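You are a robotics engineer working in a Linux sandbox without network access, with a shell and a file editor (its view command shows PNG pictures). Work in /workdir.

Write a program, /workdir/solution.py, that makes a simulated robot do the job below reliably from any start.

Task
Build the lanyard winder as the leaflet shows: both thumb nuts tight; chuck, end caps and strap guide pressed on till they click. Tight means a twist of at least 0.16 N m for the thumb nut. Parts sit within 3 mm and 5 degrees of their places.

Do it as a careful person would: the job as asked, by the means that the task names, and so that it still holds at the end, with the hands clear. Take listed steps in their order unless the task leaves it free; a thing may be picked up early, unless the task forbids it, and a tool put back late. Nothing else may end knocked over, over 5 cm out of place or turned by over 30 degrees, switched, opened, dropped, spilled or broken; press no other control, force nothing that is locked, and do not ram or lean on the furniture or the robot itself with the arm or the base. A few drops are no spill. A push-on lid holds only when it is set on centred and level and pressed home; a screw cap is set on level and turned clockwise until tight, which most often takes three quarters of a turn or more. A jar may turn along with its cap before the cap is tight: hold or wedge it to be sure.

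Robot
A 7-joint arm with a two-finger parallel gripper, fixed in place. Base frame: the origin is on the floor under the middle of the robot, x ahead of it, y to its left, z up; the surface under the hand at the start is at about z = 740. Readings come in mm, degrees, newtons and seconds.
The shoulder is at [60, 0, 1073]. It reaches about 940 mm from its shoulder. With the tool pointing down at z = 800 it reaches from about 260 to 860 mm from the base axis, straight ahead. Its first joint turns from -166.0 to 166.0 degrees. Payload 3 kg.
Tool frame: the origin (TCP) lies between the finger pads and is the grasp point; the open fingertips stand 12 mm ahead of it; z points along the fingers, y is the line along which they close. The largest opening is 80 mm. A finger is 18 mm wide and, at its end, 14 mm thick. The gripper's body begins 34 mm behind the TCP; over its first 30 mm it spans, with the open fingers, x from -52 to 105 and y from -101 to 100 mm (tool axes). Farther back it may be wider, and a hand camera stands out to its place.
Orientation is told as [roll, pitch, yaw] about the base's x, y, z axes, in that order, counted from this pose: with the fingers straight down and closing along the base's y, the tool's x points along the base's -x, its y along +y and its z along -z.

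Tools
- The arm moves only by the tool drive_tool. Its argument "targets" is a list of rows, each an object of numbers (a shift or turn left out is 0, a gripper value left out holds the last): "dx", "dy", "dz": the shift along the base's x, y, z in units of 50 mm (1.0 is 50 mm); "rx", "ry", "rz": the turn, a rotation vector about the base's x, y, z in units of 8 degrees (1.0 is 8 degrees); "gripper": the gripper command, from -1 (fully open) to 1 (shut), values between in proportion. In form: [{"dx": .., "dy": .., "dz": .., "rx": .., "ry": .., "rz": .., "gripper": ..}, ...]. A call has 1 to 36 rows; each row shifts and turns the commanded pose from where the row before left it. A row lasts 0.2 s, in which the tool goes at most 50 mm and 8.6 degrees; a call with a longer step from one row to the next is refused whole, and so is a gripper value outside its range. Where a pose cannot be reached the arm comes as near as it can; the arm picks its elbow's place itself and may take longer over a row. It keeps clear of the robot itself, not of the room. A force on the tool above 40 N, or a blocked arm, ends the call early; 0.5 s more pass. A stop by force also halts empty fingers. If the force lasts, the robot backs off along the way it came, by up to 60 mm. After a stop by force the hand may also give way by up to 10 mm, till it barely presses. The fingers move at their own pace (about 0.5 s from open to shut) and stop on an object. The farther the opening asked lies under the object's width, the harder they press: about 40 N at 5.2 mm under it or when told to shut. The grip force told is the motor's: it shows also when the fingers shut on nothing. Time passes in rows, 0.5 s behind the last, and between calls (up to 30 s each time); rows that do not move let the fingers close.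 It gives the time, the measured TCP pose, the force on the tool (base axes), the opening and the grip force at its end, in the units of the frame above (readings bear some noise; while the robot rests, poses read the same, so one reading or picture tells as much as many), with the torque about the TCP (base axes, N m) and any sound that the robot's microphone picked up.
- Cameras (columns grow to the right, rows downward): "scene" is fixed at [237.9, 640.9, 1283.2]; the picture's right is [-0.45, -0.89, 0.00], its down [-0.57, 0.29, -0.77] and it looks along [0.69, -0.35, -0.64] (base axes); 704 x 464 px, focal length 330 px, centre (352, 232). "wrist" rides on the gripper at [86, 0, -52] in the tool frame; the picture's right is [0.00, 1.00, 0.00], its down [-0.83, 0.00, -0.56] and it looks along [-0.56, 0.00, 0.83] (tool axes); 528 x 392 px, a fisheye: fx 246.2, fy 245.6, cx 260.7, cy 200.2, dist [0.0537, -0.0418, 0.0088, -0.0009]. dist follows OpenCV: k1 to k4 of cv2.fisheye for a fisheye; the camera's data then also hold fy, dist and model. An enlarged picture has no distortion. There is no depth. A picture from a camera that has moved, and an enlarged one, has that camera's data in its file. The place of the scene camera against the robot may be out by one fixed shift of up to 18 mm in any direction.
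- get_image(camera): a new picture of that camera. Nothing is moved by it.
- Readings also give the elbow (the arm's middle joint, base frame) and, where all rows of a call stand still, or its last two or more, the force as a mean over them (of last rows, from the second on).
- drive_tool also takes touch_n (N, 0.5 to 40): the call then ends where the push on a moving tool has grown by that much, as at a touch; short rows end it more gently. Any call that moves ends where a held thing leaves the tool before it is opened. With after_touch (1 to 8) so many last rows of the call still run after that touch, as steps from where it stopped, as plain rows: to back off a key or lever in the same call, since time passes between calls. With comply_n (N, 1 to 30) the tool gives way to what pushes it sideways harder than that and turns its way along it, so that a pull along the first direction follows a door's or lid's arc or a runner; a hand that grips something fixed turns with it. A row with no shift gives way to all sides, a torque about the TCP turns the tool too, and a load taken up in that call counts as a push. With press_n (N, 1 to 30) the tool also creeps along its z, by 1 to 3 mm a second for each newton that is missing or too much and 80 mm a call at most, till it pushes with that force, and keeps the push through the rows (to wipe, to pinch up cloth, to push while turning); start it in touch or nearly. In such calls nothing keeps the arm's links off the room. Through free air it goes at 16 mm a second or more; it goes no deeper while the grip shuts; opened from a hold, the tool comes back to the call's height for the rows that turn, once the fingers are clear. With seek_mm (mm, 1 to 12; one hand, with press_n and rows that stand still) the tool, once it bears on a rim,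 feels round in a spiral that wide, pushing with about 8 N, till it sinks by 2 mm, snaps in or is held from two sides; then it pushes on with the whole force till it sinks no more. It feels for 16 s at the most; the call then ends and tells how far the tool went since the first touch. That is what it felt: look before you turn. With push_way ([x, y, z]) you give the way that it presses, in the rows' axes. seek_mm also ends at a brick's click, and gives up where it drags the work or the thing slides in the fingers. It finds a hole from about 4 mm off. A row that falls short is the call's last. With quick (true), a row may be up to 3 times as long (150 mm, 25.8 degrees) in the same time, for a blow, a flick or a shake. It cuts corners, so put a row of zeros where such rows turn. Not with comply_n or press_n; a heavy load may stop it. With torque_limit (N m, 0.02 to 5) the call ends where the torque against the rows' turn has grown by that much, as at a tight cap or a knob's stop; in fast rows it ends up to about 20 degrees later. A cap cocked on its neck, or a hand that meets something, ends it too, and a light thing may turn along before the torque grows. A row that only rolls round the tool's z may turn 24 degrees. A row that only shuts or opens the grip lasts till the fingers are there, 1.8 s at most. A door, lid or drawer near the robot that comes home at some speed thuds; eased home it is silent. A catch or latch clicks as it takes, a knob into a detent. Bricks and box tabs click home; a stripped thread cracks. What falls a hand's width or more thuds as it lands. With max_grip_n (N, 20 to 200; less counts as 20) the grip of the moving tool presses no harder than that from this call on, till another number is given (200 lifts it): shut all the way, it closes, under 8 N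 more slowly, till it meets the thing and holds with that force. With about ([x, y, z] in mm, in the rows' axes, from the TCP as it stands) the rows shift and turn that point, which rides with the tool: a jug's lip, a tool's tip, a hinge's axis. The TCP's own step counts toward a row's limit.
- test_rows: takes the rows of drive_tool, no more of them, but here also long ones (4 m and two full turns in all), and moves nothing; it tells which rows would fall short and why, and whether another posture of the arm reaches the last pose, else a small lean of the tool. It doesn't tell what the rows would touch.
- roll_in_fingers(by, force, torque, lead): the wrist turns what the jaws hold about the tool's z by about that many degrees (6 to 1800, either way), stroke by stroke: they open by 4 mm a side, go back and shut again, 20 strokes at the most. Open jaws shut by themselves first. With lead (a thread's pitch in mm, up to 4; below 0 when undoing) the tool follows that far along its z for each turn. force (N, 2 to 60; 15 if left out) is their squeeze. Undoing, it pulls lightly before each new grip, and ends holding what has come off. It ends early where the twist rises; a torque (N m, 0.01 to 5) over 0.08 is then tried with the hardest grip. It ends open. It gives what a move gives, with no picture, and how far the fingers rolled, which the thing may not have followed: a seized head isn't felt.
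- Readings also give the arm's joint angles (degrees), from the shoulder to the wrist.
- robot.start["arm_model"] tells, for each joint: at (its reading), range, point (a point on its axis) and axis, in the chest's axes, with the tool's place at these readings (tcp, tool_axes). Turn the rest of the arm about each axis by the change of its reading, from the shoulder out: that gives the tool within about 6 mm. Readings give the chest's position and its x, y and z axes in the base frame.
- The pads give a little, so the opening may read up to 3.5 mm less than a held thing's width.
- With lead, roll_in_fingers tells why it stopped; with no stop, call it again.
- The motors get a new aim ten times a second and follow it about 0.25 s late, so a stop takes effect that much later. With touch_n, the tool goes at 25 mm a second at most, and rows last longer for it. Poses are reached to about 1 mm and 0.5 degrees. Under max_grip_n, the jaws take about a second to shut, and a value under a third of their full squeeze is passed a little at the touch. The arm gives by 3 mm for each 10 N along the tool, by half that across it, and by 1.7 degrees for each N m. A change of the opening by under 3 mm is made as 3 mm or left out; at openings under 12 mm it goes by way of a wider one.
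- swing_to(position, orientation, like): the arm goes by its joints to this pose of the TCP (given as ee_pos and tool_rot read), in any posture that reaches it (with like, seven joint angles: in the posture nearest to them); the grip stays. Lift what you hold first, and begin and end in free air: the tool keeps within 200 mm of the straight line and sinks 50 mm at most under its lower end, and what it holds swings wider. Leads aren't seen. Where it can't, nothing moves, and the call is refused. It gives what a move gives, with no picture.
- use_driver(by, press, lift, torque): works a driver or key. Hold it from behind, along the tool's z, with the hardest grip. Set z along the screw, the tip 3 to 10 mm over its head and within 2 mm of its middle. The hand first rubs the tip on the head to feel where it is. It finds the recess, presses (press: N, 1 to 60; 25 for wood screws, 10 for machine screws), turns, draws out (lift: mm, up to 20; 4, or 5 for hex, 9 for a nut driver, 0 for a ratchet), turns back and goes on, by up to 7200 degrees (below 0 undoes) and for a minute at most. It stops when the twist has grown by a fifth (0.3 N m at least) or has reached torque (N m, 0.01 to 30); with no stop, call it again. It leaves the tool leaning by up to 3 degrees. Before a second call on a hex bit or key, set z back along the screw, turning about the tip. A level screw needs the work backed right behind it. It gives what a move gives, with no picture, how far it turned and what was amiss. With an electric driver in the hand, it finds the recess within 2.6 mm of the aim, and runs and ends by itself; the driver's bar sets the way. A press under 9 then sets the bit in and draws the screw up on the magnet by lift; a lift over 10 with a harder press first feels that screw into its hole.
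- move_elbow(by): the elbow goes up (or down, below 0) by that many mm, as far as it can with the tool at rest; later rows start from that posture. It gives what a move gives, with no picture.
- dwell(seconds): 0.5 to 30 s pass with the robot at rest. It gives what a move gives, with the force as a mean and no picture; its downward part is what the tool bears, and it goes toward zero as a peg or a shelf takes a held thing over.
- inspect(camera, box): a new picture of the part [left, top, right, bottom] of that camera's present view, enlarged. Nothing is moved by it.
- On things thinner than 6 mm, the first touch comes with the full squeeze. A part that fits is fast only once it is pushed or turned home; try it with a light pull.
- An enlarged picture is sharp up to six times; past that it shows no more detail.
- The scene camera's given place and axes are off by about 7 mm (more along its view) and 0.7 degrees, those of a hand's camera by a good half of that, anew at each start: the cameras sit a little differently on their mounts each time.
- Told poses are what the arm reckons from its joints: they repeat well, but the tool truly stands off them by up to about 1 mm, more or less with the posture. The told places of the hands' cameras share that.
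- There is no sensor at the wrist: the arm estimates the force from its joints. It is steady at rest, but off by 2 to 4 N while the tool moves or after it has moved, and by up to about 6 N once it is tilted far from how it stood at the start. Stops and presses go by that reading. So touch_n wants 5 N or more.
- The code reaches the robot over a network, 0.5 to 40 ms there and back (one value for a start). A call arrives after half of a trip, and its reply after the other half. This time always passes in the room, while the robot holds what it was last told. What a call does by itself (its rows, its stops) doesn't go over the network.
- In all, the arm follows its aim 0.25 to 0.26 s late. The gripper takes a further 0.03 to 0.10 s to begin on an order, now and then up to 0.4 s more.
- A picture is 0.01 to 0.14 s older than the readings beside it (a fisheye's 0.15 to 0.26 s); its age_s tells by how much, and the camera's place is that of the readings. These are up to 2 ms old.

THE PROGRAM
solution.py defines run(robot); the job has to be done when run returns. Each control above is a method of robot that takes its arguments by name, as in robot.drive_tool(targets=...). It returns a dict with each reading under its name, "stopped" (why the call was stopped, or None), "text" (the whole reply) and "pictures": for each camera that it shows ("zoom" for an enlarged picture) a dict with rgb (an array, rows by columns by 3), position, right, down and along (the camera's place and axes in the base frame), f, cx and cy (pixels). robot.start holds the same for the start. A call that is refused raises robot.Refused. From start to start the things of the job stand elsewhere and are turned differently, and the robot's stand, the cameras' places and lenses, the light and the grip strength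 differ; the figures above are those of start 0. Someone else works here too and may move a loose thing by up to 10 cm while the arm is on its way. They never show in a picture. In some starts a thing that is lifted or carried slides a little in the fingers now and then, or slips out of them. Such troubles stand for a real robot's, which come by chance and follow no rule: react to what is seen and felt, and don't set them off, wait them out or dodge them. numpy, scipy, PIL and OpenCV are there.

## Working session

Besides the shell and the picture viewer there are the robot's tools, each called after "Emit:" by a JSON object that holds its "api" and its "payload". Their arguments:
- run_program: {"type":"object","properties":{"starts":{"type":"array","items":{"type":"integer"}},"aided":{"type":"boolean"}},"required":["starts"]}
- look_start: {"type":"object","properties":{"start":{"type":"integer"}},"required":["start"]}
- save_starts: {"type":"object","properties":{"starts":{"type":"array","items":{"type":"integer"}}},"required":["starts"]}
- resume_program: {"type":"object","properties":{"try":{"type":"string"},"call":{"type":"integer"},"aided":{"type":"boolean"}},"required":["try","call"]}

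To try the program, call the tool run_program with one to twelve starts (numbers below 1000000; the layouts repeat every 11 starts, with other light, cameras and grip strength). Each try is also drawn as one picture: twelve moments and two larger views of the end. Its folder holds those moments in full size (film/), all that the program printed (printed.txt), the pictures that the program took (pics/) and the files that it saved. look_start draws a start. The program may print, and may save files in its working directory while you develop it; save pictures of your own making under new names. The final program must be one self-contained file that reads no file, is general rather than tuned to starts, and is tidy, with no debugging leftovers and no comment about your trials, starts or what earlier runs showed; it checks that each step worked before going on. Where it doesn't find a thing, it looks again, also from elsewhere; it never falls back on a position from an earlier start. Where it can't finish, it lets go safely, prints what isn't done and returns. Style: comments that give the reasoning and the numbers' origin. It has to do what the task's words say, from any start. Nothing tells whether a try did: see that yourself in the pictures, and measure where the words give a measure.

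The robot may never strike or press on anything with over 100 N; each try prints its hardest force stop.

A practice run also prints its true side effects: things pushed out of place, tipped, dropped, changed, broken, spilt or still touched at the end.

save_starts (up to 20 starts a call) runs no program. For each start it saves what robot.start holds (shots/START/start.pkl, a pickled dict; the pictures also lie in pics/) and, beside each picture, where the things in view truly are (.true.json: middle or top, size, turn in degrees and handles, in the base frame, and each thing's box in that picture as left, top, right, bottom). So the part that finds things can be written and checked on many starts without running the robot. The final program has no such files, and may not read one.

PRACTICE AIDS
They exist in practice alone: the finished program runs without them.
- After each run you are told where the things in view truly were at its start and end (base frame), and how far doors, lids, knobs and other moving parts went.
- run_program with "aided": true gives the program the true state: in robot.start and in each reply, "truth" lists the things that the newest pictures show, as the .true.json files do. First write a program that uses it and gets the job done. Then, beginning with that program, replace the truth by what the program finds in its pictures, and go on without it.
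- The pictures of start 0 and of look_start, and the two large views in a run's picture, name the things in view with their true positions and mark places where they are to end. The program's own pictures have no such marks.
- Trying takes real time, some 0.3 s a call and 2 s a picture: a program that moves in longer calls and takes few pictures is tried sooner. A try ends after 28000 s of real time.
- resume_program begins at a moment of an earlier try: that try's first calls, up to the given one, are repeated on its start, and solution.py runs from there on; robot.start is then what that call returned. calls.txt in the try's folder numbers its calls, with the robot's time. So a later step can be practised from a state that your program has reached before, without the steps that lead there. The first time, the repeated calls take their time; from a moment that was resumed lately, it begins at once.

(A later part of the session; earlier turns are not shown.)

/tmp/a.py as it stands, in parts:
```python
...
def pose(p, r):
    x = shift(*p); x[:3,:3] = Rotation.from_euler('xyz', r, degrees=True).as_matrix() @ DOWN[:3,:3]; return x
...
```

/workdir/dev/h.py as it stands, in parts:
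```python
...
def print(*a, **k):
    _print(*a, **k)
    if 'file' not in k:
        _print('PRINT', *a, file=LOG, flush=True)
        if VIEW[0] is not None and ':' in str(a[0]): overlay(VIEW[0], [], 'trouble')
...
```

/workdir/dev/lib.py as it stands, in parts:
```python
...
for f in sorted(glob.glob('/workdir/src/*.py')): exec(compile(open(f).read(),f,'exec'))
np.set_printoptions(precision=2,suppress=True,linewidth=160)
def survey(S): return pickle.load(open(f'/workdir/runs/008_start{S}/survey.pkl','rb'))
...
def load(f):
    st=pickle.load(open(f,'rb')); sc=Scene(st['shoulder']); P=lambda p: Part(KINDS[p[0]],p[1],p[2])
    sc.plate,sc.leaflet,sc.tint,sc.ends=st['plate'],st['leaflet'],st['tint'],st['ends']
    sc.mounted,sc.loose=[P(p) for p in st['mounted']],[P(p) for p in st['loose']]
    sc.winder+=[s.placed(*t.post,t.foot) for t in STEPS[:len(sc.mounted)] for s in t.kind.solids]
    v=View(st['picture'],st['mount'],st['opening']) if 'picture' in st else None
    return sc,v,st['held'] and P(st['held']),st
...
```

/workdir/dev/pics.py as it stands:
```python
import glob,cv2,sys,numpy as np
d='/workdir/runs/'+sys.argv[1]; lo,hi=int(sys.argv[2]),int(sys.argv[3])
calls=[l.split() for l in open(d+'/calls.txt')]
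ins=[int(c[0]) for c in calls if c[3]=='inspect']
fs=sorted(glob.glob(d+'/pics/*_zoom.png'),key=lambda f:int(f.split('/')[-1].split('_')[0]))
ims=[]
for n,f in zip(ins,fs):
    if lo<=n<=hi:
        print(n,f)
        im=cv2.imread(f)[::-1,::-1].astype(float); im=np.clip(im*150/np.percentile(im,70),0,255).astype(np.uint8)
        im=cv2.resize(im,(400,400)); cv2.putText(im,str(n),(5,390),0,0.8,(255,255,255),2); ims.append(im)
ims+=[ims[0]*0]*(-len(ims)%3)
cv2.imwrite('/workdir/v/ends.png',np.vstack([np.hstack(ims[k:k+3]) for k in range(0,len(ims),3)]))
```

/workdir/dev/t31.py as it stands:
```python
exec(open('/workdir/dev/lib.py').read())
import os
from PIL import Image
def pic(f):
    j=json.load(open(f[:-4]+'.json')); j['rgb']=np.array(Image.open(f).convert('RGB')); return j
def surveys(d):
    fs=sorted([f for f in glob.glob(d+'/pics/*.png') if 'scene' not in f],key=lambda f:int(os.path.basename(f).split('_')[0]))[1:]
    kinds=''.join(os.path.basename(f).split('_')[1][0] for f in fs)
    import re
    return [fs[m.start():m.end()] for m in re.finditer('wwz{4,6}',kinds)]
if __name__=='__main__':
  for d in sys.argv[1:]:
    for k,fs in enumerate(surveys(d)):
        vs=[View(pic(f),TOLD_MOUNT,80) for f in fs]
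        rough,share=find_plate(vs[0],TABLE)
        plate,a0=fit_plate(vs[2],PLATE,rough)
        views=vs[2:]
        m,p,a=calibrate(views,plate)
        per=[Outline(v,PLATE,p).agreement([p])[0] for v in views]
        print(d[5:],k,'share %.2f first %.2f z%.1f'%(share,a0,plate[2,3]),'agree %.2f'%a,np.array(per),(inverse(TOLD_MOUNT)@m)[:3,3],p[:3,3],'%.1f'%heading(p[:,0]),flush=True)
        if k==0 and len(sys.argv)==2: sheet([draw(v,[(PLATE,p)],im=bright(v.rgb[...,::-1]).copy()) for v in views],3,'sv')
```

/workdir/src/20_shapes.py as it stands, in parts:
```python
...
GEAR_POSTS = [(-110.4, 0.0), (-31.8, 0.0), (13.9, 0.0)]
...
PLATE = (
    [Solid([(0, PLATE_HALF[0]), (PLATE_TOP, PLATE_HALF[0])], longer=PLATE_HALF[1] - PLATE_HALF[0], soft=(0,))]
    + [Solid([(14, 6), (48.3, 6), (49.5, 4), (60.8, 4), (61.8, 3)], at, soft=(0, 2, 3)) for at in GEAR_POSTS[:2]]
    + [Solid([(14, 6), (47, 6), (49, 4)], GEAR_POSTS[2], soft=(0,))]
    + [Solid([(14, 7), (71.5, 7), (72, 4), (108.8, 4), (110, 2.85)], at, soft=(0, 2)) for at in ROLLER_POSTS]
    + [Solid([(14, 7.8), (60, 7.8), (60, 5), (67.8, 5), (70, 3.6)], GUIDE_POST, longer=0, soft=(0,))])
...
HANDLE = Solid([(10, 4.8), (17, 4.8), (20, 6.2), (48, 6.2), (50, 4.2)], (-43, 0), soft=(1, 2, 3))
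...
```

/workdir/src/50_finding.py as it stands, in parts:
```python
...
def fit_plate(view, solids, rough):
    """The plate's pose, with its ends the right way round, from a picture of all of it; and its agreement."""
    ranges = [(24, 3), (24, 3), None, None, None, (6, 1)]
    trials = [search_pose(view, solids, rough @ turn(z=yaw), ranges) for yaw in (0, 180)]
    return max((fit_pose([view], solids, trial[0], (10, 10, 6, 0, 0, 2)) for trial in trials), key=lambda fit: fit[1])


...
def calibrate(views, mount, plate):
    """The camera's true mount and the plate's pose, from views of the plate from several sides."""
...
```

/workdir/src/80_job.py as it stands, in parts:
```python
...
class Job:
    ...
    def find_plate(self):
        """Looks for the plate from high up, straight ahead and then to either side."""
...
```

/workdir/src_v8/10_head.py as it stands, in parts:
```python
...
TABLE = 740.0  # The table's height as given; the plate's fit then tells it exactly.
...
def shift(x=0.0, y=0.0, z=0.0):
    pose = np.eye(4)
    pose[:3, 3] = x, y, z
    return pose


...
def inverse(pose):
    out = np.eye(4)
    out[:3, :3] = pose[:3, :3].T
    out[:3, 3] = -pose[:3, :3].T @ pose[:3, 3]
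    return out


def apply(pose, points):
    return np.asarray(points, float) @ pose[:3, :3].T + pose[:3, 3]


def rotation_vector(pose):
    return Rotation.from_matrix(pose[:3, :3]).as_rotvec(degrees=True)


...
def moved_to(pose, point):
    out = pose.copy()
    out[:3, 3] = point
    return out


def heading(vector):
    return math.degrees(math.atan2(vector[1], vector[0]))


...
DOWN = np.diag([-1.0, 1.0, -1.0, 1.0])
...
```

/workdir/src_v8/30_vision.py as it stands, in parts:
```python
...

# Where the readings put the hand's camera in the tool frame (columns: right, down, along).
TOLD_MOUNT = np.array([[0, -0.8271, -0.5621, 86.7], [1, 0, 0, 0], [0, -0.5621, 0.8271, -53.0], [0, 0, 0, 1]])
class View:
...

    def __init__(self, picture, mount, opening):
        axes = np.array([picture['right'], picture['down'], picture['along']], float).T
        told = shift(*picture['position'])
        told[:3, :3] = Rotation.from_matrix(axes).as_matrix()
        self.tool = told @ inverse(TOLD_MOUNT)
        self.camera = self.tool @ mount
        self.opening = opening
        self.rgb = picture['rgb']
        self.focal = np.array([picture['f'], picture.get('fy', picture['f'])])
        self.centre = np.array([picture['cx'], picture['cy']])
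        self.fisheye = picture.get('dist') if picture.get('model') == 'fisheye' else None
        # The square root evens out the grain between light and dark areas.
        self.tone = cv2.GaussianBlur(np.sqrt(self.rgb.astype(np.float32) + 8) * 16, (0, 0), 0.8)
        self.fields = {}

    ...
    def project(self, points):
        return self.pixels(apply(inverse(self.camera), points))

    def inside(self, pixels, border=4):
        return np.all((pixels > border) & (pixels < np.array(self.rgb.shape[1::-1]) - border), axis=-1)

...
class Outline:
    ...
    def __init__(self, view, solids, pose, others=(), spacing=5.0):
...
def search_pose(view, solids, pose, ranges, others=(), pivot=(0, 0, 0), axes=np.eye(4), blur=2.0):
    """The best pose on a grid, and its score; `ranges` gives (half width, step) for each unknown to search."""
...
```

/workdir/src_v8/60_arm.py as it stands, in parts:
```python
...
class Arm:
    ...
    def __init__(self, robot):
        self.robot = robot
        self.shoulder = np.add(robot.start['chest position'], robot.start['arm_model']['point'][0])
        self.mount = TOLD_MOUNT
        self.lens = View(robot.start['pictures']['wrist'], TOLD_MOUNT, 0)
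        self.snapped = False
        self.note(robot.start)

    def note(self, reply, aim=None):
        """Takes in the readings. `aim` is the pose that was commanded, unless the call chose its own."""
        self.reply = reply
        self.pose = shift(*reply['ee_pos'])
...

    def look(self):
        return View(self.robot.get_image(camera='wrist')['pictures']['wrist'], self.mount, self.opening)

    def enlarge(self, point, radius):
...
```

```bash
cd /workdir && sed -n 173,218p runs/041_start220/log.txt | cut -c1-190 | sed 's/@j.*//'; ls runs/041_start220/o1[2-9]*; python - <<'E'
import cv2,glob,numpy as np
fs=sorted(glob.glob('/workdir/runs/041_start220/o1[3-9]*png'))
print(fs)
cv2.imwrite('/workdir/v/a.png',np.hstack([cv2.resize(cv2.imread(f),(640,640)) for f in fs[-4:-1]]))
E
```

```text
===== crank wheel on gear post 1 real 169 cpu 23
  #129 d {1} t185 P620.4 -3.2 835.0 R0.6 -0.1 -79.9 F0.8 0.2 -0.6 T0.0 -0.08 0.01 w50.2/0   
  #130 d {16} t189 P486.9 288.6 957.2 R-0.2 10.1 34.0 F-1.4 -0.8 -0.3 T-0.03 -0.17 0.09 w50.2/0   
  #131 dwell {seconds: 0.5} t190 P486.9 288.7 957.3 R-0.2 10.1 34.0 F-1.3 -0.8 -0.5 T-0.04 -0.17 0.1 w50.2/0   
  #132 inspect
take_in [('crank wheel', [520.0, 312.0, 765.0], 0, np.float64(1.12)), ('white gear', [660.0, 355.0, 752.0], 0, np.float64(0.96))]
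pick crank wheel [519.89 311.63 765.42] lean 5 cost 10 
  #133 d {1 max_grip_n: 200} t193 P486.9 288.7 957.3 R-0.2 10.1 34.0 F-1.3 -0.7 -0.5 T-0.05 -0.16 0.1 w40.2/0   
  #134 d {6} t195 P520.7 312.0 835.0 R0.2 5.0 -0.9 F0.2 -0.5 -1.0 T0.0 -0.04 0.08 w40.2/0   
  #135 d {1} t196 P520.4 311.1 817.5 R0.3 5.0 -0.9 F0.1 -0.4 -1.3 T0.1 -0.07 0.01 w40.2/0   
  #136 dwell {seconds: 0.5} t196 P520.3 311.2 817.4 R0.3 5.0 -0.9 F0.2 -0.5 -1.3 T0.11 -0.06 0.01 w40.2/0   
  #137 inspect
  #138 d {2 touch_n: 10} t198 P519.7 311.8 812.8 R0.3 5.0 -0.9 F0.1 -0.5 -1.4 T0.11 0.04 0.14 w40.2/0   
  #139 d {11 touch_n: 10} t200 P520.2 311.6 769.7 R-0.2 4.7 -0.9 F0.3 -0.1 -1.1 T0.01 0.0 -0.17 w40.2/0   
  #140 d {5 touch_n: 6.0} t202 P520.1 311.7 764.8 R-0.1 4.7 -0.9 F0.2 -0.2 -0.7 T0.04 0.02 0.03 w40.2/0   
  #141 d {1 max_grip_n: 20} t203 P520.1 311.7 764.9 R-0.2 4.7 -0.9 F0.1 -0.2 -0.5 T0.06 0.08 0.03 w25.4/18   
  #142 d {1 max_grip_n: 200} t204 P520.1 311.7 764.9 R-0.1 4.7 -1.0 F0.2 -0.1 -0.6 T0.11 0.01 0.03 w25.2/26   
  #143 d {9} t206 P519.7 311.4 827.1 R-0.1 4.7 -0.9 F-0.2 -0.7 -1.5 T0.03 -0.06 0.11 w25.2/26   
picked True [519.61 311.85 765.51]
== state held3 call 143
  #144 d {1} t207 P519.6 311.6 835.3 R-0.2 4.7 -0.9 F-0.1 -0.5 -1.3 T0.04 -0.02 0.08 w25.2/26   
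  #145 d {11} t209 P620.3 121.6 840.7 R-0.2 5.0 79.6 F0.4 -0.1 -2.2 T0.08 0.09 -0.05 w25.2/26   
  #146 dwell {seconds: 0.5} t210 P620.1 121.4 841.2 R-0.2 5.0 80.0 F0.1 -0.1 -2.1 T-0.02 0.18 0.14 w25.2/26   
  #147 inspect
see_held 0.615670907017775 shift [ 1.64  0.11 -2.4 ] turn [-0.15 -0.03  0.24]
winder_in 0.89 [ 0.66 -0.19  0.01]
  #148 d {5 touch_n: 8} t212 P620.0 121.4 831.8 R-0.2 5.0 79.9 F-0.1 -0.1 -2.1 T-0.21 0.13 0.26 w25.2/25   
  #149 d {3 touch_n: 8} t213 P620.0 121.4 828.1 R-0.2 5.0 80.5 F-0.2 0.3 -1.9 T-0.09 -0.06 0.09 w25.2/26   
lined up crank wheel on gear post 1 uvz [-109.74   -0.19   25.01] tilt 0.0 yaw 0.0 home z 787.2
== state lined3 call 149
  #150 d {36 touch_n: 7} t221 P619.9 120.8 789.9 R-0.2 5.0 80.5 F0.2 -1.0 -0.5 T-0.03 -0.1 0.03 w25.0/25 STOP stopped in row 35: the force on the tool changed by as much as was asked; the co
  #151 d {3 press_n: 8 seek_mm: 5 push_way: 0 0 -1} t227 P620.2 121.1 789.7 R-0.2 5.0 80.5 F-0.8 -1.2 -0.2 T-0.09 -0.03 -0.05 w25.0/24 STOP the tool went since the first touch: [0.3, 0.2, -0
  #152 d {4 touch_n: 7} t228 P620.2 121.0 789.7 R-0.3 5.0 80.4 F-0.2 -0.7 -0.5 T-0.18 -0.03 -0.02 w25.0/25 STOP stopped in row 4: the force on the tool changed by as much as was asked; the c
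  #153 d {3 press_n: 8 seek_mm: 5 push_way: 0 0 -1} t232 P619.7 120.7 789.7 R-0.5 4.9 80.5 F0.9 -0.1 -1.0 T-0.22 -0.04 0.11 w25.0/25 STOP the tool went since the first touch: [-0.5, -0.3, 0.
  #154 d {4 touch_n: 7} t234 P619.7 120.7 789.7 R-0.4 4.9 80.5 F0.2 -0.3 -0.7 T-0.23 -0.02 0.11 w25.0/25 STOP stopped in row 4: the force on the tool changed by as much as was asked; the com
  #155 d {3 press_n: 14 seek_mm: 5 push_way: 0 0 -1} t240 P620.1 121.1 789.7 R-0.5 5.0 80.4 F-0.2 0.1 -0.8 T0.01 -0.04 0.04 w25.0/25 STOP the tool went since the first touch: [0.4, 0.4, 0.0]
  #156 d {4 touch_n: 7} t241 P620.0 121.0 789.7 R-0.5 5.0 80.3 F-0.4 -0.2 -0.3 T0.02 -0.03 0.02 w25.0/25 STOP stopped in row 4: the force on the tool changed by as much as was asked; the com
  #157 d {3 press_n: 20 seek_mm: 5 push_way: 0 0 -1} t246 P620.0 120.7 789.7 R-0.4 5.1 79.9 F1.1 0.8 -2.2 T-0.21 -0.14 -0.05 w25.0/25 STOP the tool went since the first touch: [-0.2, -0.4, 0
  #158 d {1 max_grip_n: 200} t247 P619.8 120.6 789.5 R-0.4 5.1 80.0 F0.7 0.4 -1.3 T-0.1 -0.09 -0.14 w34.0/0   
  #159 d {8} t249 P620.1 121.1 843.4 R-0.4 5.0 80.0 F0.4 -0.4 0.1 T0.04 0.12 -0.14 w34.0/0   
  #160 d {1 max_grip_n: 200} t250 P620.1 121.1 843.5 R-0.4 5.0 80.0 F0.3 -0.4 0.1 T0.03 0.11 -0.14 w50.0/0   
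  #161 dwell {seconds: 0.5} t251 P620.1 121.1 843.5 R-0.4 5.0 80.0 F0.5 -0.5 0.1 T0.04 0.12 -0.14 w50.0/0   
  #162 inspect
winder_in 0.87 [ 0.83 -0.32  0.11]
see_mounted uvz [-109.5    -0.45   25.32] tilt 0.0 yaw 3.8 above 0.21 agree 0.61
== state done3 call 162
runs/041_start220/o128_seat.png
runs/041_start220/o143_pick.png
runs/041_start220/o149_line.png
runs/041_start220/o162_seat.png
runs/041_start220/o177_pick.png
runs/041_start220/o184_line.png
runs/041_start220/o197_seat.png
['/workdir/runs/041_start220/o143_pick.png', '/workdir/runs/041_start220/o149_line.png', '/workdir/runs/041_start220/o162_seat.png', '/workdir/runs/041_start220/o177_pick.png', '/workdir/runs/041_start220/o184_line.png', '/workdir/runs/041_start220/o197_seat.png']
```

View /workdir/v/a.png

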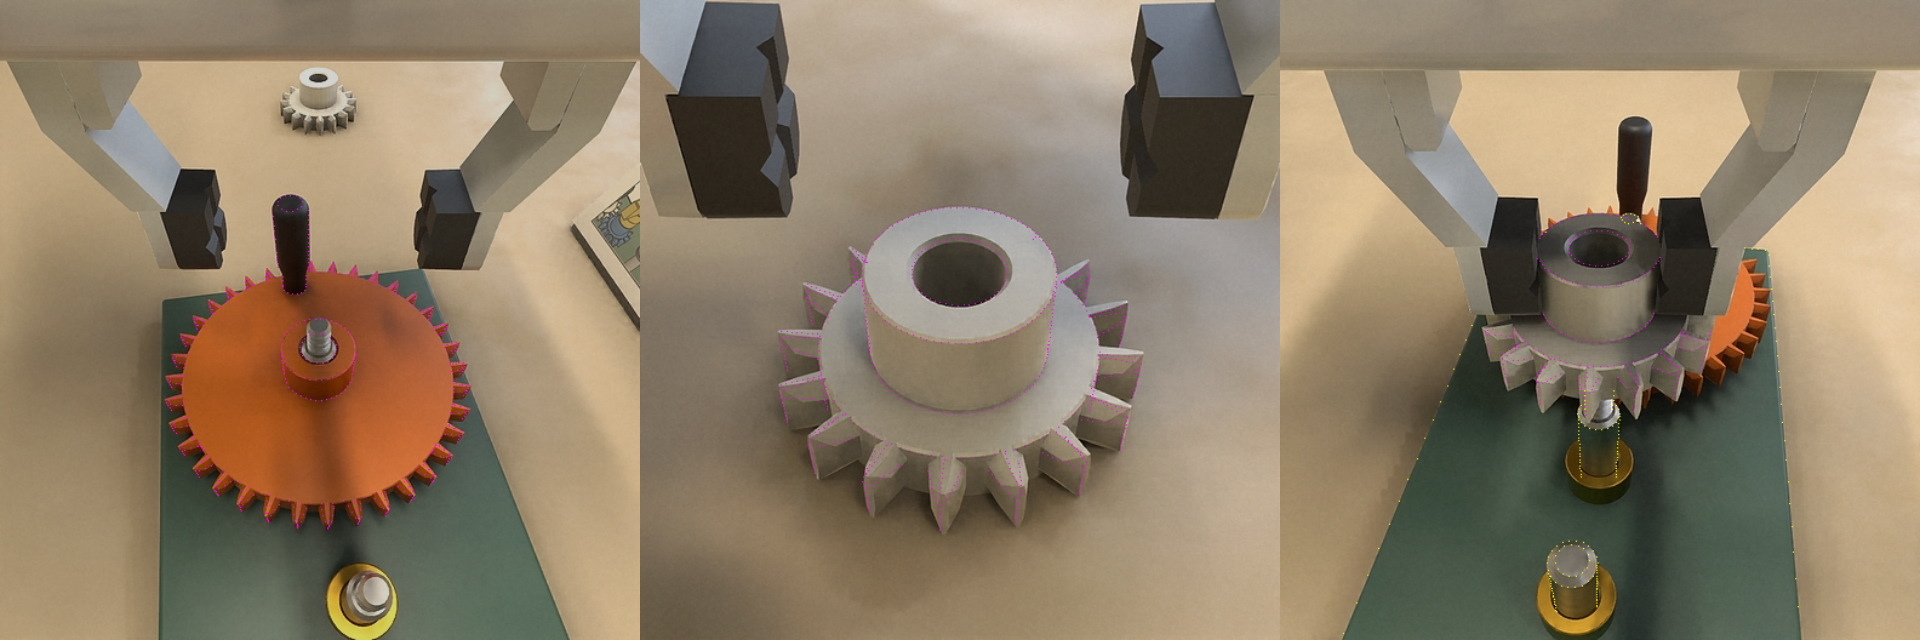

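```bash
cd /workdir && cat > dev/t49.py <<'E'
exec(open('/workdir/dev/lib.py').read())
import os,re
for lf in sorted(glob.glob('runs/0[34]*/log.txt')):
    t=open(lf).read()
    m=re.search(r'===== crank(.*?)done3',t,re.S)
    if not m: continue
    t=m[1]; sh=re.findall(r'see_held (\S+) shift (.*?) turn (.*)',t); sm=re.findall(r'see_mounted.*yaw (\S+)',t)
    if sh and sm: print(lf[5:-8],'%.2f'%float(sh[-1][0]),sh[-1][1],sh[-1][2],'seeks',t.count('seek_mm'),'yaw',sm[-1])
E
python dev/t49.py; python -c "
import cv2; cv2.imwrite('/workdir/v/a.png',cv2.resize(cv2.imread('/workdir/runs/041_start220/o149_line.png'),(1000,1000)))"
```

```text
030_start58 0.52 [ 0.15 -0.05 -0.23] [0.05 0.22 0.71] seeks 1 yaw 0.5
031_start100 0.66 [ 0.31 -0.19 -0.11] [-0.25  0.27  2.01] seeks 0 yaw -0.7
031_start101 0.51 [ 0.08  0.11 -0.2 ] [0.16 0.03 0.59] seeks 0 yaw 0.8
031_start102 0.53 [-0.13 -0.3  -0.24] [0.08 0.14 0.5 ] seeks 1 yaw 0.5
031_start103 0.53 [ 0.19 -0.26 -0.26] [ 0.05 -0.05  0.61] seeks 0 yaw 0.5
031_start104 0.60 [ 0.67  0.8  -0.21] [ 0.04  0.2  -0.05] seeks 1 yaw -1.0
031_start105 0.58 [ 0.53  0.21 -0.21] [0.03 0.04 0.62] seeks 0 yaw -0.0
031_start106 0.53 [ 0.93  0.08 -0.11] [0.25 0.35 0.28] seeks 0 yaw 0.5
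031_start107 0.56 [ 0.1  -0.24 -0.29] [0.09 0.06 0.62] seeks 0 yaw 0.3
031_start108 0.54 [ 0.22 -0.27 -0.35] [-0.11  0.19  0.16] seeks 0 yaw 0.5
031_start109 0.50 [ 0.07 -0.15 -0.11] [0.25 0.19 0.7 ] seeks 0 yaw 0.7
031_start110 0.63 [-0.3  -0.14 -0.45] [0.   0.07 0.01] seeks 0 yaw 0.5
032_start111 0.59 [ 0.13 -0.03 -0.27] [-0.01  0.1  -0.43] seeks 0 yaw -0.7
032_start113 0.59 [0.32 0.07 0.11] [0.04 0.11 0.27] seeks 1 yaw -0.5
032_start115 0.52 [-0.02 -0.6  -0.3 ] [-0.12  0.22  0.36] seeks 0 yaw 0.3
032_start117 0.64 [ 0.11 -0.32 -0.24] [ 0.09 -0.05 -0.17] seeks 0 yaw -0.2
032_start119 0.58 [ 0.18  0.02 -0.04] [ 0.   -0.03  0.85] seeks 1 yaw -0.3
032_start120 0.55 [ 0.08  0.12 -0.08] [-0.11  0.44  0.19] seeks 0 yaw 0.0
035_start112 0.54 [ 0.28  0.01 -0.06] [0.26 0.01 0.88] seeks 0 yaw -0.2
035_start113 0.59 [ 0.1   0.05 -0.1 ] [0.02 0.02 0.76] seeks 1 yaw 0.0
035_start114 0.63 [ 0.66  0.26 -0.01] [-0.11  0.1  -0.85] seeks 0 yaw -0.5
035_start116 0.58 [ 0.3  -0.23 -0.17] [ 0.21  0.04 -0.72] seeks 0 yaw -0.7
036_start121 0.57 [ 0.37 -0.08 -0.11] [-0.14 -0.37 -0.27] seeks 0 yaw 0.0
036_start122 0.64 [ 0.27  0.18 -0.15] [ 0.11  0.04 -0.4 ] seeks 0 yaw -0.5
036_start123 0.53 [ 0.04 -0.32 -0.16] [0.23 0.22 0.84] seeks 1 yaw 0.8
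036_start124 0.55 [-0.18 -0.19 -0.26] [0.15 0.07 0.42] seeks 0 yaw 0.7
041_start220 0.62 [ 1.64  0.11 -2.4 ] [-0.15 -0.03  0.24] seeks 4 yaw 3.8
042_start220 0.64 [ 1.48  0.14 -2.76] [-0.08 -0.27 -0.73] seeks 1 yaw 3.7
044_start233 0.52 [ 0.48 -0.54  0.07] [0.23 0.13 0.29] seeks 0 yaw 0.2
044_start235 0.55 [-1.99 -0.12 -1.8 ] [ 0.44 -0.36  2.89] seeks 1 yaw -0.4
045_start233 0.59 [ 0.09 -0.48 -0.04] [ 0.11 -0.28 -0.4 ] seeks 0 yaw 0.0
```

View /workdir/v/a.png

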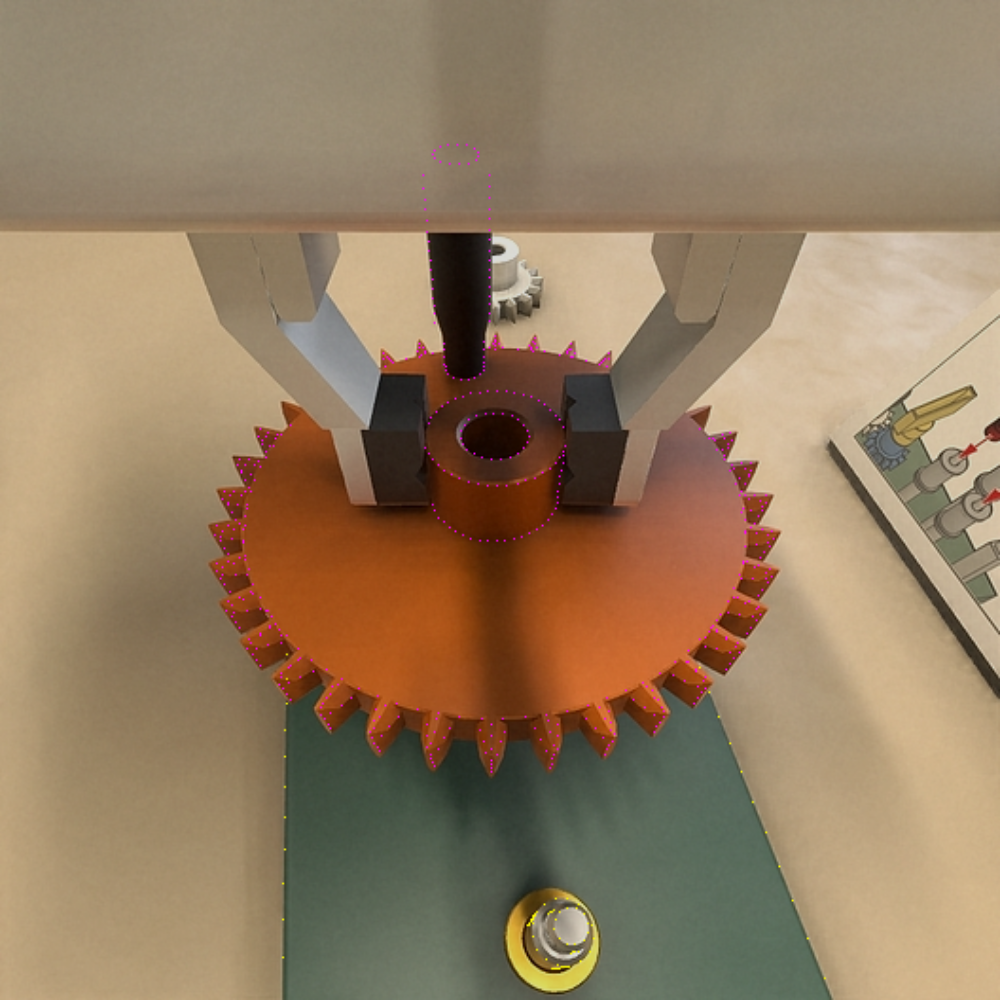

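```bash
cd /workdir && cat > dev/t50.py <<'E'
exec(open('/workdir/dev/lib.py').read())
import os,re
for lf in sorted(glob.glob('runs/0[34]*/log.txt')):
    d=os.path.dirname(lf); L=open(lf).read().split('\n'); out=[]
    for a,b in zip(L,L[1:]):
        m=re.search(r'dwell.* P(\S+) (\S+) (\S+) R(\S+) (\S+) (\S+)',a); n=re.match(r'  #(\d+) inspect',b)
        if m and n and len(out)<25:
            f='%s/v%03d_z.pkl'%(d,int(n[1]))
            if not os.path.exists(f): continue
            v=load(f)[1]; x=np.array(m.groups(),float); p=shift(*x[:3]); p[:3,:3]=Rotation.from_euler('xyz',x[3:],degrees=True).as_matrix()@DOWN[:3,:3]
            e=inverse(p)@v.tool; out.append(np.r_[e[:3,3],rotation_vector(e)])
    if out: print(d[5:],np.mean(out,0),np.std(out,0).max().round(2))
E
python dev/t50.py
```

```text
031_start100 [-0.1  -0.08  0.06  0.02 -0.   -0.02] 0.14
031_start101 [-0.11 -0.19  0.09  0.02 -0.01  0.07] 0.18
031_start102 [-0.07  0.01 -0.01 -0.03 -0.02 -0.01] 0.2
031_start103 [-0.03  0.02  0.15  0.01  0.01 -0.06] 0.18
031_start104 [-0.31  0.02  0.21 -0.06 -0.04 -0.01] 0.19
031_start105 [-0.1   0.06  0.05  0.02  0.   -0.08] 0.17
031_start106 [-0.1  -0.17 -0.05 -0.01 -0.05  0.06] 0.16
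031_start107 [ 0.    0.02  0.12  0.01  0.04 -0.02] 0.18
031_start108 [-0.11  0.07  0.09  0.05 -0.   -0.08] 0.18
031_start109 [-0.06  0.03  0.15 -0.02  0.05 -0.03] 0.19
031_start110 [ 0.68 -0.2   0.59  0.11 -0.09  0.05] 0.24
032_start111 [-0.09 -0.12  0.08  0.   -0.02  0.04] 0.16
032_start113 [-0.07 -0.25  0.01 -0.01 -0.06  0.07] 0.16
032_start115 [-0.05 -0.01  0.01  0.04 -0.01 -0.04] 0.17
032_start117 [-0.13  0.09  0.   -0.02 -0.02 -0.08] 0.16
032_start119 [-0.01 -0.02  0.15  0.    0.06  0.01] 0.16
032_start120 [-0.16  0.04  0.01  0.01 -0.07 -0.01] 0.16
033_start111 [-0.11 -0.1   0.01  0.01 -0.02  0.05] 0.16
034_start120 [-0.15 -0.11  0.    0.01 -0.07  0.01] 0.17
035_start112 [-0.11  0.03  0.08  0.04 -0.02 -0.11] 0.14
035_start113 [-0.16 -0.14 -0.07 -0.02 -0.06  0.08] 0.18
035_start114 [-0.16 -0.17 -0.05  0.02 -0.06  0.04] 0.16
035_start116 [-0.11 -0.01  0.16 -0.02  0.05 -0.02] 0.15
036_start121 [-0.08  0.    0.13  0.02  0.03 -0.02] 0.15
036_start122 [-0.09 -0.06  0.02 -0.02 -0.04  0.03] 0.17
036_start123 [-0.13 -0.08  0.13  0.07  0.03 -0.01] 0.19
036_start124 [-0.09 -0.08  0.09  0.04  0.02  0.02] 0.2
037_start114 [-0.14 -0.1   0.02  0.03 -0.03  0.04] 0.15
038_start116 [-0.1   0.05  0.1  -0.03  0.03 -0.01] 0.18
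041_start220 [-1.98  0.14  2.8   0.05 -0.02 -0.13] 0.16
042_start220 [-2.    0.15  2.82  0.04 -0.03 -0.14] 0.15
044_start233 [-0.1  -0.14  0.1   0.01  0.01  0.01] 0.17
044_start235 [ 2.37  0.09  1.77 -0.02  0.   -0.08] 0.17
045_start233 [-0.11 -0.11  0.1   0.02 -0.    0.01] 0.16
```

Emit:
{"api": "save_starts", "payload": {"starts": [110,220,235,245,222,241,100,104,215,224,229,900,901,902,903,904,905,910,915,920]}}

```text
shots/110: start.pkl, pics/000_scene.true.json, pics/000_wrist.true.json
shots/220: start.pkl, pics/000_scene.true.json, pics/000_wrist.true.json
shots/235: start.pkl, pics/000_scene.true.json, pics/000_wrist.true.json
shots/245: start.pkl, pics/000_scene.true.json, pics/000_wrist.true.json
shots/222: start.pkl, pics/000_scene.true.json, pics/000_wrist.true.json
shots/241: start.pkl, pics/000_scene.true.json, pics/000_wrist.true.json
shots/100: start.pkl, pics/000_scene.true.json, pics/000_wrist.true.json
shots/104: start.pkl, pics/000_scene.true.json, pics/000_wrist.true.json
shots/215: start.pkl, pics/000_scene.true.json, pics/000_wrist.true.json
shots/224: start.pkl, pics/000_scene.true.json, pics/000_wrist.true.json
shots/229: start.pkl, pics/000_scene.true.json, pics/000_wrist.true.json
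shots/900: start.pkl, pics/000_scene.true.json, pics/000_wrist.true.json
shots/901: start.pkl, pics/000_scene.true.json, pics/000_wrist.true.json
shots/902: start.pkl, pics/000_scene.true.json, pics/000_wrist.true.json
shots/903: start.pkl, pics/000_scene.true.json, pics/000_wrist.true.json
shots/904: start.pkl, pics/000_scene.true.json, pics/000_wrist.true.json
shots/905: start.pkl, pics/000_scene.true.json, pics/000_wrist.true.json
shots/910: start.pkl, pics/000_scene.true.json, pics/000_wrist.true.json
shots/915: start.pkl, pics/000_scene.true.json, pics/000_wrist.true.json
shots/920: start.pkl, pics/000_scene.true.json, pics/000_wrist.true.json
```

```bash
cd /workdir; cat > dev/t51.py <<'E'
exec(open('/workdir/dev/lib.py').read())
for f in sorted(glob.glob('shots/*/start.pkl'),key=lambda f:int(f.split('/')[1])):
    if int(f.split('/')[1])<int(sys.argv[1]): continue
    s=pickle.load(open(f,'rb')); w=s['pictures']['wrist']
    told=shift(*w['position']); told[:3,:3]=Rotation.from_matrix(np.array([w['right'],w['down'],w['along']]).T).as_matrix()
    p=shift(*s['ee_pos']); p[:3,:3]=Rotation.from_euler('xyz',s['tool_rot'],degrees=True).as_matrix()@DOWN[:3,:3]
    e=inverse(p)@told@inverse(TOLD_MOUNT)
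    print(f.split('/')[1],np.r_[e[:3,3],rotation_vector(e)],w['f'],w['cx'],w['cy'],np.round(np.add(s['chest position'],s['arm_model']['point'][0])))
E
python dev/t51.py 0; grep -n "TOLD_MOUNT\|View(" src/*.py
```

```text
0 [ 0.13 -0.32  0.22  0.03  0.14 -0.01] 246.2 260.7 200.2 [  60.    0. 1073.]
1 [-0.09  0.28  0.16 -0.01 -0.09  0.02] 246.2 260.7 200.2 [  60.    0. 1073.]
2 [-0.79  0.02  1.22 -0.07  0.01 -0.01] 246.2 260.7 200.2 [  60.    0. 1073.]
3 [-0.17 -0.34 -0.05  0.06  0.03 -0.02] 246.2 260.7 200.2 [  60.    0. 1073.]
4 [-0.06 -0.11 -0.3   0.03 -0.07 -0.01] 246.2 260.7 200.2 [  60.    0. 1073.]
5 [ 0.23  0.05  0.1   0.1   0.03 -0.03] 246.2 260.7 200.2 [  60.   -0. 1073.]
6 [ 0.01 -0.29  0.22  0.01  0.01  0.05] 246.2 260.7 200.2 [  60.   -0. 1073.]
7 [ 0.1  -0.47  0.31 -0.01  0.   -0.  ] 246.2 260.7 200.2 [  60.    0. 1073.]
8 [-0.52  0.13  0.28 -0.07 -0.02  0.03] 246.2 260.7 200.2 [  60.    0. 1073.]
9 [-0.11 -0.27  0.29  0.16  0.09  0.01] 246.2 260.7 200.2 [  60.   -0. 1073.]
10 [-0.19  0.07  0.52  0.02  0.01  0.  ] 246.2 260.7 200.2 [  60.    0. 1073.]
100 [-0.27  0.07 -0.1   0.03 -0.07 -0.07] 246.2 260.7 200.2 [  60.    0. 1073.]
104 [-0.33  0.08  0.41 -0.12 -0.02 -0.06] 246.2 260.7 200.2 [  60.    0. 1073.]
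110 [ 0.65 -0.16  0.86  0.13 -0.16  0.03] 246.2 260.7 200.2 [  60.    0. 1073.]
215 [-0.02 -0.03  0.07 -0.01 -0.02 -0.04] 246.2 260.7 200.2 [  60.    0. 1073.]
220 [-2.08  0.04  2.87  0.07  0.01 -0.11] 246.2 260.7 200.2 [  60.    0. 1073.]
222 [-0.19  0.03 -0.07 -0.01  0.02 -0.01] 246.2 260.7 200.2 [  60.    0. 1073.]
224 [-0.11 -0.06 -0.11  0.15 -0.01  0.01] 246.2 260.7 200.2 [  60.    0. 1073.]
229 [-0.08 -0.14  0.24 -0.02  0.03 -0.03] 246.2 260.7 200.2 [  60.    0. 1073.]
235 [ 2.51 -0.03  1.82 -0.04  0.01 -0.09] 246.2 260.7 200.2 [  60.   -0. 1073.]
241 [-0.29 -0.2   0.22  0.01  0.01  0.06] 246.2 260.7 200.2 [  60.   -0. 1073.]
245 [-0.46  0.16  0.07 -0.04  0.05 -0.08] 246.2 260.7 200.2 [  60.    0. 1073.]
900 [-0.05 -0.19 -0.17  0.02 -0.05  0.05] 246.2 260.7 200.2 [  60.    0. 1073.]
901 [-0.37  0.21  0.18 -0.   -0.18 -0.04] 246.2 260.7 200.2 [  60.    0. 1073.]
902 [ 0.18 -0.11  0.37 -0.06 -0.02 -0.09] 246.2 260.7 200.2 [  60.    0. 1073.]
903 [-0.13 -0.04  0.16  0.04  0.07 -0.03] 246.2 260.7 200.2 [  60.    0. 1073.]
904 [-0.25  0.17  0.19 -0.08  0.06  0.03] 246.2 260.7 200.2 [  60.   -0. 1073.]
905 [ 0.02 -0.2  -0.26 -0.    0.03  0.07] 246.2 260.7 200.2 [  60.    0. 1073.]
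910 [ 0.09 -0.11  0.3   0.02 -0.   -0.12] 246.2 260.7 200.2 [  60.    0. 1073.]
915 [-0.26  0.47 -0.09 -0.03 -0.06 -0.15] 246.2 260.7 200.2 [  60.    0. 1073.]
920 [-0.11 -0.33  0.09  0.02 -0.01  0.02] 246.2 260.7 200.2 [  60.   -0. 1073.]
src/30_vision.py:6:TOLD_MOUNT = np.array([[0, -0.8271, -0.5621, 86.7], [1, 0, 0, 0], [0, -0.5621, 0.8271, -53.0], [0, 0, 0, 1]])
src/30_vision.py:16:        self.tool = told @ inverse(TOLD_MOUNT)
src/60_arm.py:46:        self.mount = TOLD_MOUNT
src/60_arm.py:47:        self.lens = View(robot.start['pictures']['wrist'], TOLD_MOUNT, 0)
src/60_arm.py:124:        return View(self.robot.get_image(camera='wrist')['pictures']['wrist'], self.mount, self.opening)
src/60_arm.py:134:        return View(self.robot.inspect(camera='wrist', box=box)['pictures']['zoom'], self.mount, self.opening)
src/70_plans.py:381:    return moved_to(pose, point - apply(pose @ TOLD_MOUNT, (0, 0, distance)))
src/70_plans.py:390:        eye = (pose @ TOLD_MOUNT)[:3, 3]
```

```bash
cd /workdir && cat > dev/fix16.py <<'E'
import sys; sys.path.insert(0,'dev'); from ed import sub
sub('30_vision.py',"# Where the readings put the hand's camera in the tool frame (columns: right, down, along).",
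 "# The hand's camera in the tool frame (columns: right, down, along), as designed. It truly sits some mm off.")
sub('30_vision.py','''    def __init__(self, picture, mount, opening):
        axes = np.array([picture['right'], picture['down'], picture['along']], float).T
        told = shift(*picture['position'])
        told[:3, :3] = Rotation.from_matrix(axes).as_matrix()
        self.tool = told @ inverse(TOLD_MOUNT)
''','''    def __init__(self, picture, tcp, mount, opening):
        # The camera's axes tell the tool's turn more finely than the readings, which are rounded to 0.1 degrees.
        axes = np.array([picture['right'], picture['down'], picture['along']], float).T
        self.tool = shift(*tcp)
        self.tool[:3, :3] = Rotation.from_matrix(axes @ TOLD_MOUNT[:3, :3].T).as_matrix()
''')
sub('60_arm.py','''        self.mount = TOLD_MOUNT
        self.lens = View(robot.start['pictures']['wrist'], TOLD_MOUNT, 0)
        self.snapped = False
        self.note(robot.start)
''','''        self.snapped = False
        self.note(robot.start)
        picture = robot.start['pictures']['wrist']
        self.mount = moved_to(TOLD_MOUNT, apply(inverse(self.pose), np.array(picture['position'])))
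        self.lens = self.view_of(picture)
''')
sub('60_arm.py','''    def look(self):
        return View(self.robot.get_image(camera='wrist')['pictures']['wrist'], self.mount, self.opening)
''','''    def view_of(self, picture):
        return View(picture, self.pose[:3, 3], self.mount, self.opening)

    def look(self):
        return self.view_of(self.robot.get_image(camera='wrist')['pictures']['wrist'])
''')
sub('60_arm.py',"View(self.robot.inspect(camera='wrist', box=box)['pictures']['zoom'], self.mount, self.opening)","self.view_of(self.robot.inspect(camera='wrist', box=box)['pictures']['zoom'])")
E
python dev/fix16.py
python - <<'E'
s=open('/workdir/dev/lib.py').read()
s=s.replace("np.set_printoptions","""_View=View
def View(picture,mount,opening):
    told=shift(*picture['position']); told[:3,:3]=np.array([picture['right'],picture['down'],picture['along']]).T
    return _View(picture,(told@inverse(TOLD_MOUNT))[:3,3],mount,opening)
np.set_printoptions""",1)
open('/workdir/dev/lib.py','w').write(s)
E
cat > dev/t52.py <<'E'
import sys; A=sys.argv[1:]; sys.argv=sys.argv[:1]
exec(open('/workdir/dev/t31.py').read())
for d in A:
    fs=surveys(d)[0]
    vs=[View(pic(f),TOLD_MOUNT,80) for f in fs]
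    plate=fit_plate(vs[2],PLATE,find_plate(vs[0],TABLE)[0])[0]
    m,P,a=calibrate(vs[2:],TOLD_MOUNT,plate); c=P@shift(*GEAR_POSTS[0],25); out=[]
    for f in sorted(glob.glob(d+'/pics/*_zoom.png'),key=lambda f:int(os.path.basename(f)[:-9])):
        v=View(pic(f),m,50)
        if not v.inside(v.project(apply(c,(-43,0,40))),15): continue
        p,e=search_pose(v,[HANDLE],c,[None]*5+[(15,.25)],[(PLATE,P)],axes=c,blur=1)
        if e>.5: out.append('%s:%.1f(%.2f)'%(os.path.basename(f)[:-9],heading((inverse(P)@p)[:,0]),e))
    print(d,*out)
E
python dev/t52.py runs/046_start245; cat runs/046_start245/printed.txt; grep -c roll_in runs/046_start245/calls.txt; grep roll_in runs/046_start245/calls.txt | awk '{printf "%s ",$1}'; python dev/pics.py 046_start245 130 260
```

```text
runs/046_start245 206:4.5(0.76) 227:4.2(0.58) 242:5.5(0.79) 300:4.5(0.58) 376:4.5(0.83)
The winder is built: every part was seen on its seat, the nuts are tight and the push fits are home.
42
268 271 274 277 280 283 286 289 292 295 298 301 304 307 310 313 316 319 322 325 328 366 369 372 375 378 381 384 387 390 393 396 399 402 405 408 411 414 417 420 423 426 133 /workdir/runs/046_start245/pics/157_zoom.png
145 /workdir/runs/046_start245/pics/171_zoom.png
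153 /workdir/runs/046_start245/pics/180_zoom.png
158 /workdir/runs/046_start245/pics/185_zoom.png
168 /workdir/runs/046_start245/pics/196_zoom.png
176 /workdir/runs/046_start245/pics/206_zoom.png
179 /workdir/runs/046_start245/pics/209_zoom.png
185 /workdir/runs/046_start245/pics/215_zoom.png
196 /workdir/runs/046_start245/pics/227_zoom.png
205 /workdir/runs/046_start245/pics/237_zoom.png
209 /workdir/runs/046_start245/pics/242_zoom.png
215 /workdir/runs/046_start245/pics/248_zoom.png
226 /workdir/runs/046_start245/pics/260_zoom.png
234 /workdir/runs/046_start245/pics/269_zoom.png
238 /workdir/runs/046_start245/pics/273_zoom.png
244 /workdir/runs/046_start245/pics/279_zoom.png
255 /workdir/runs/046_start245/pics/291_zoom.png
```

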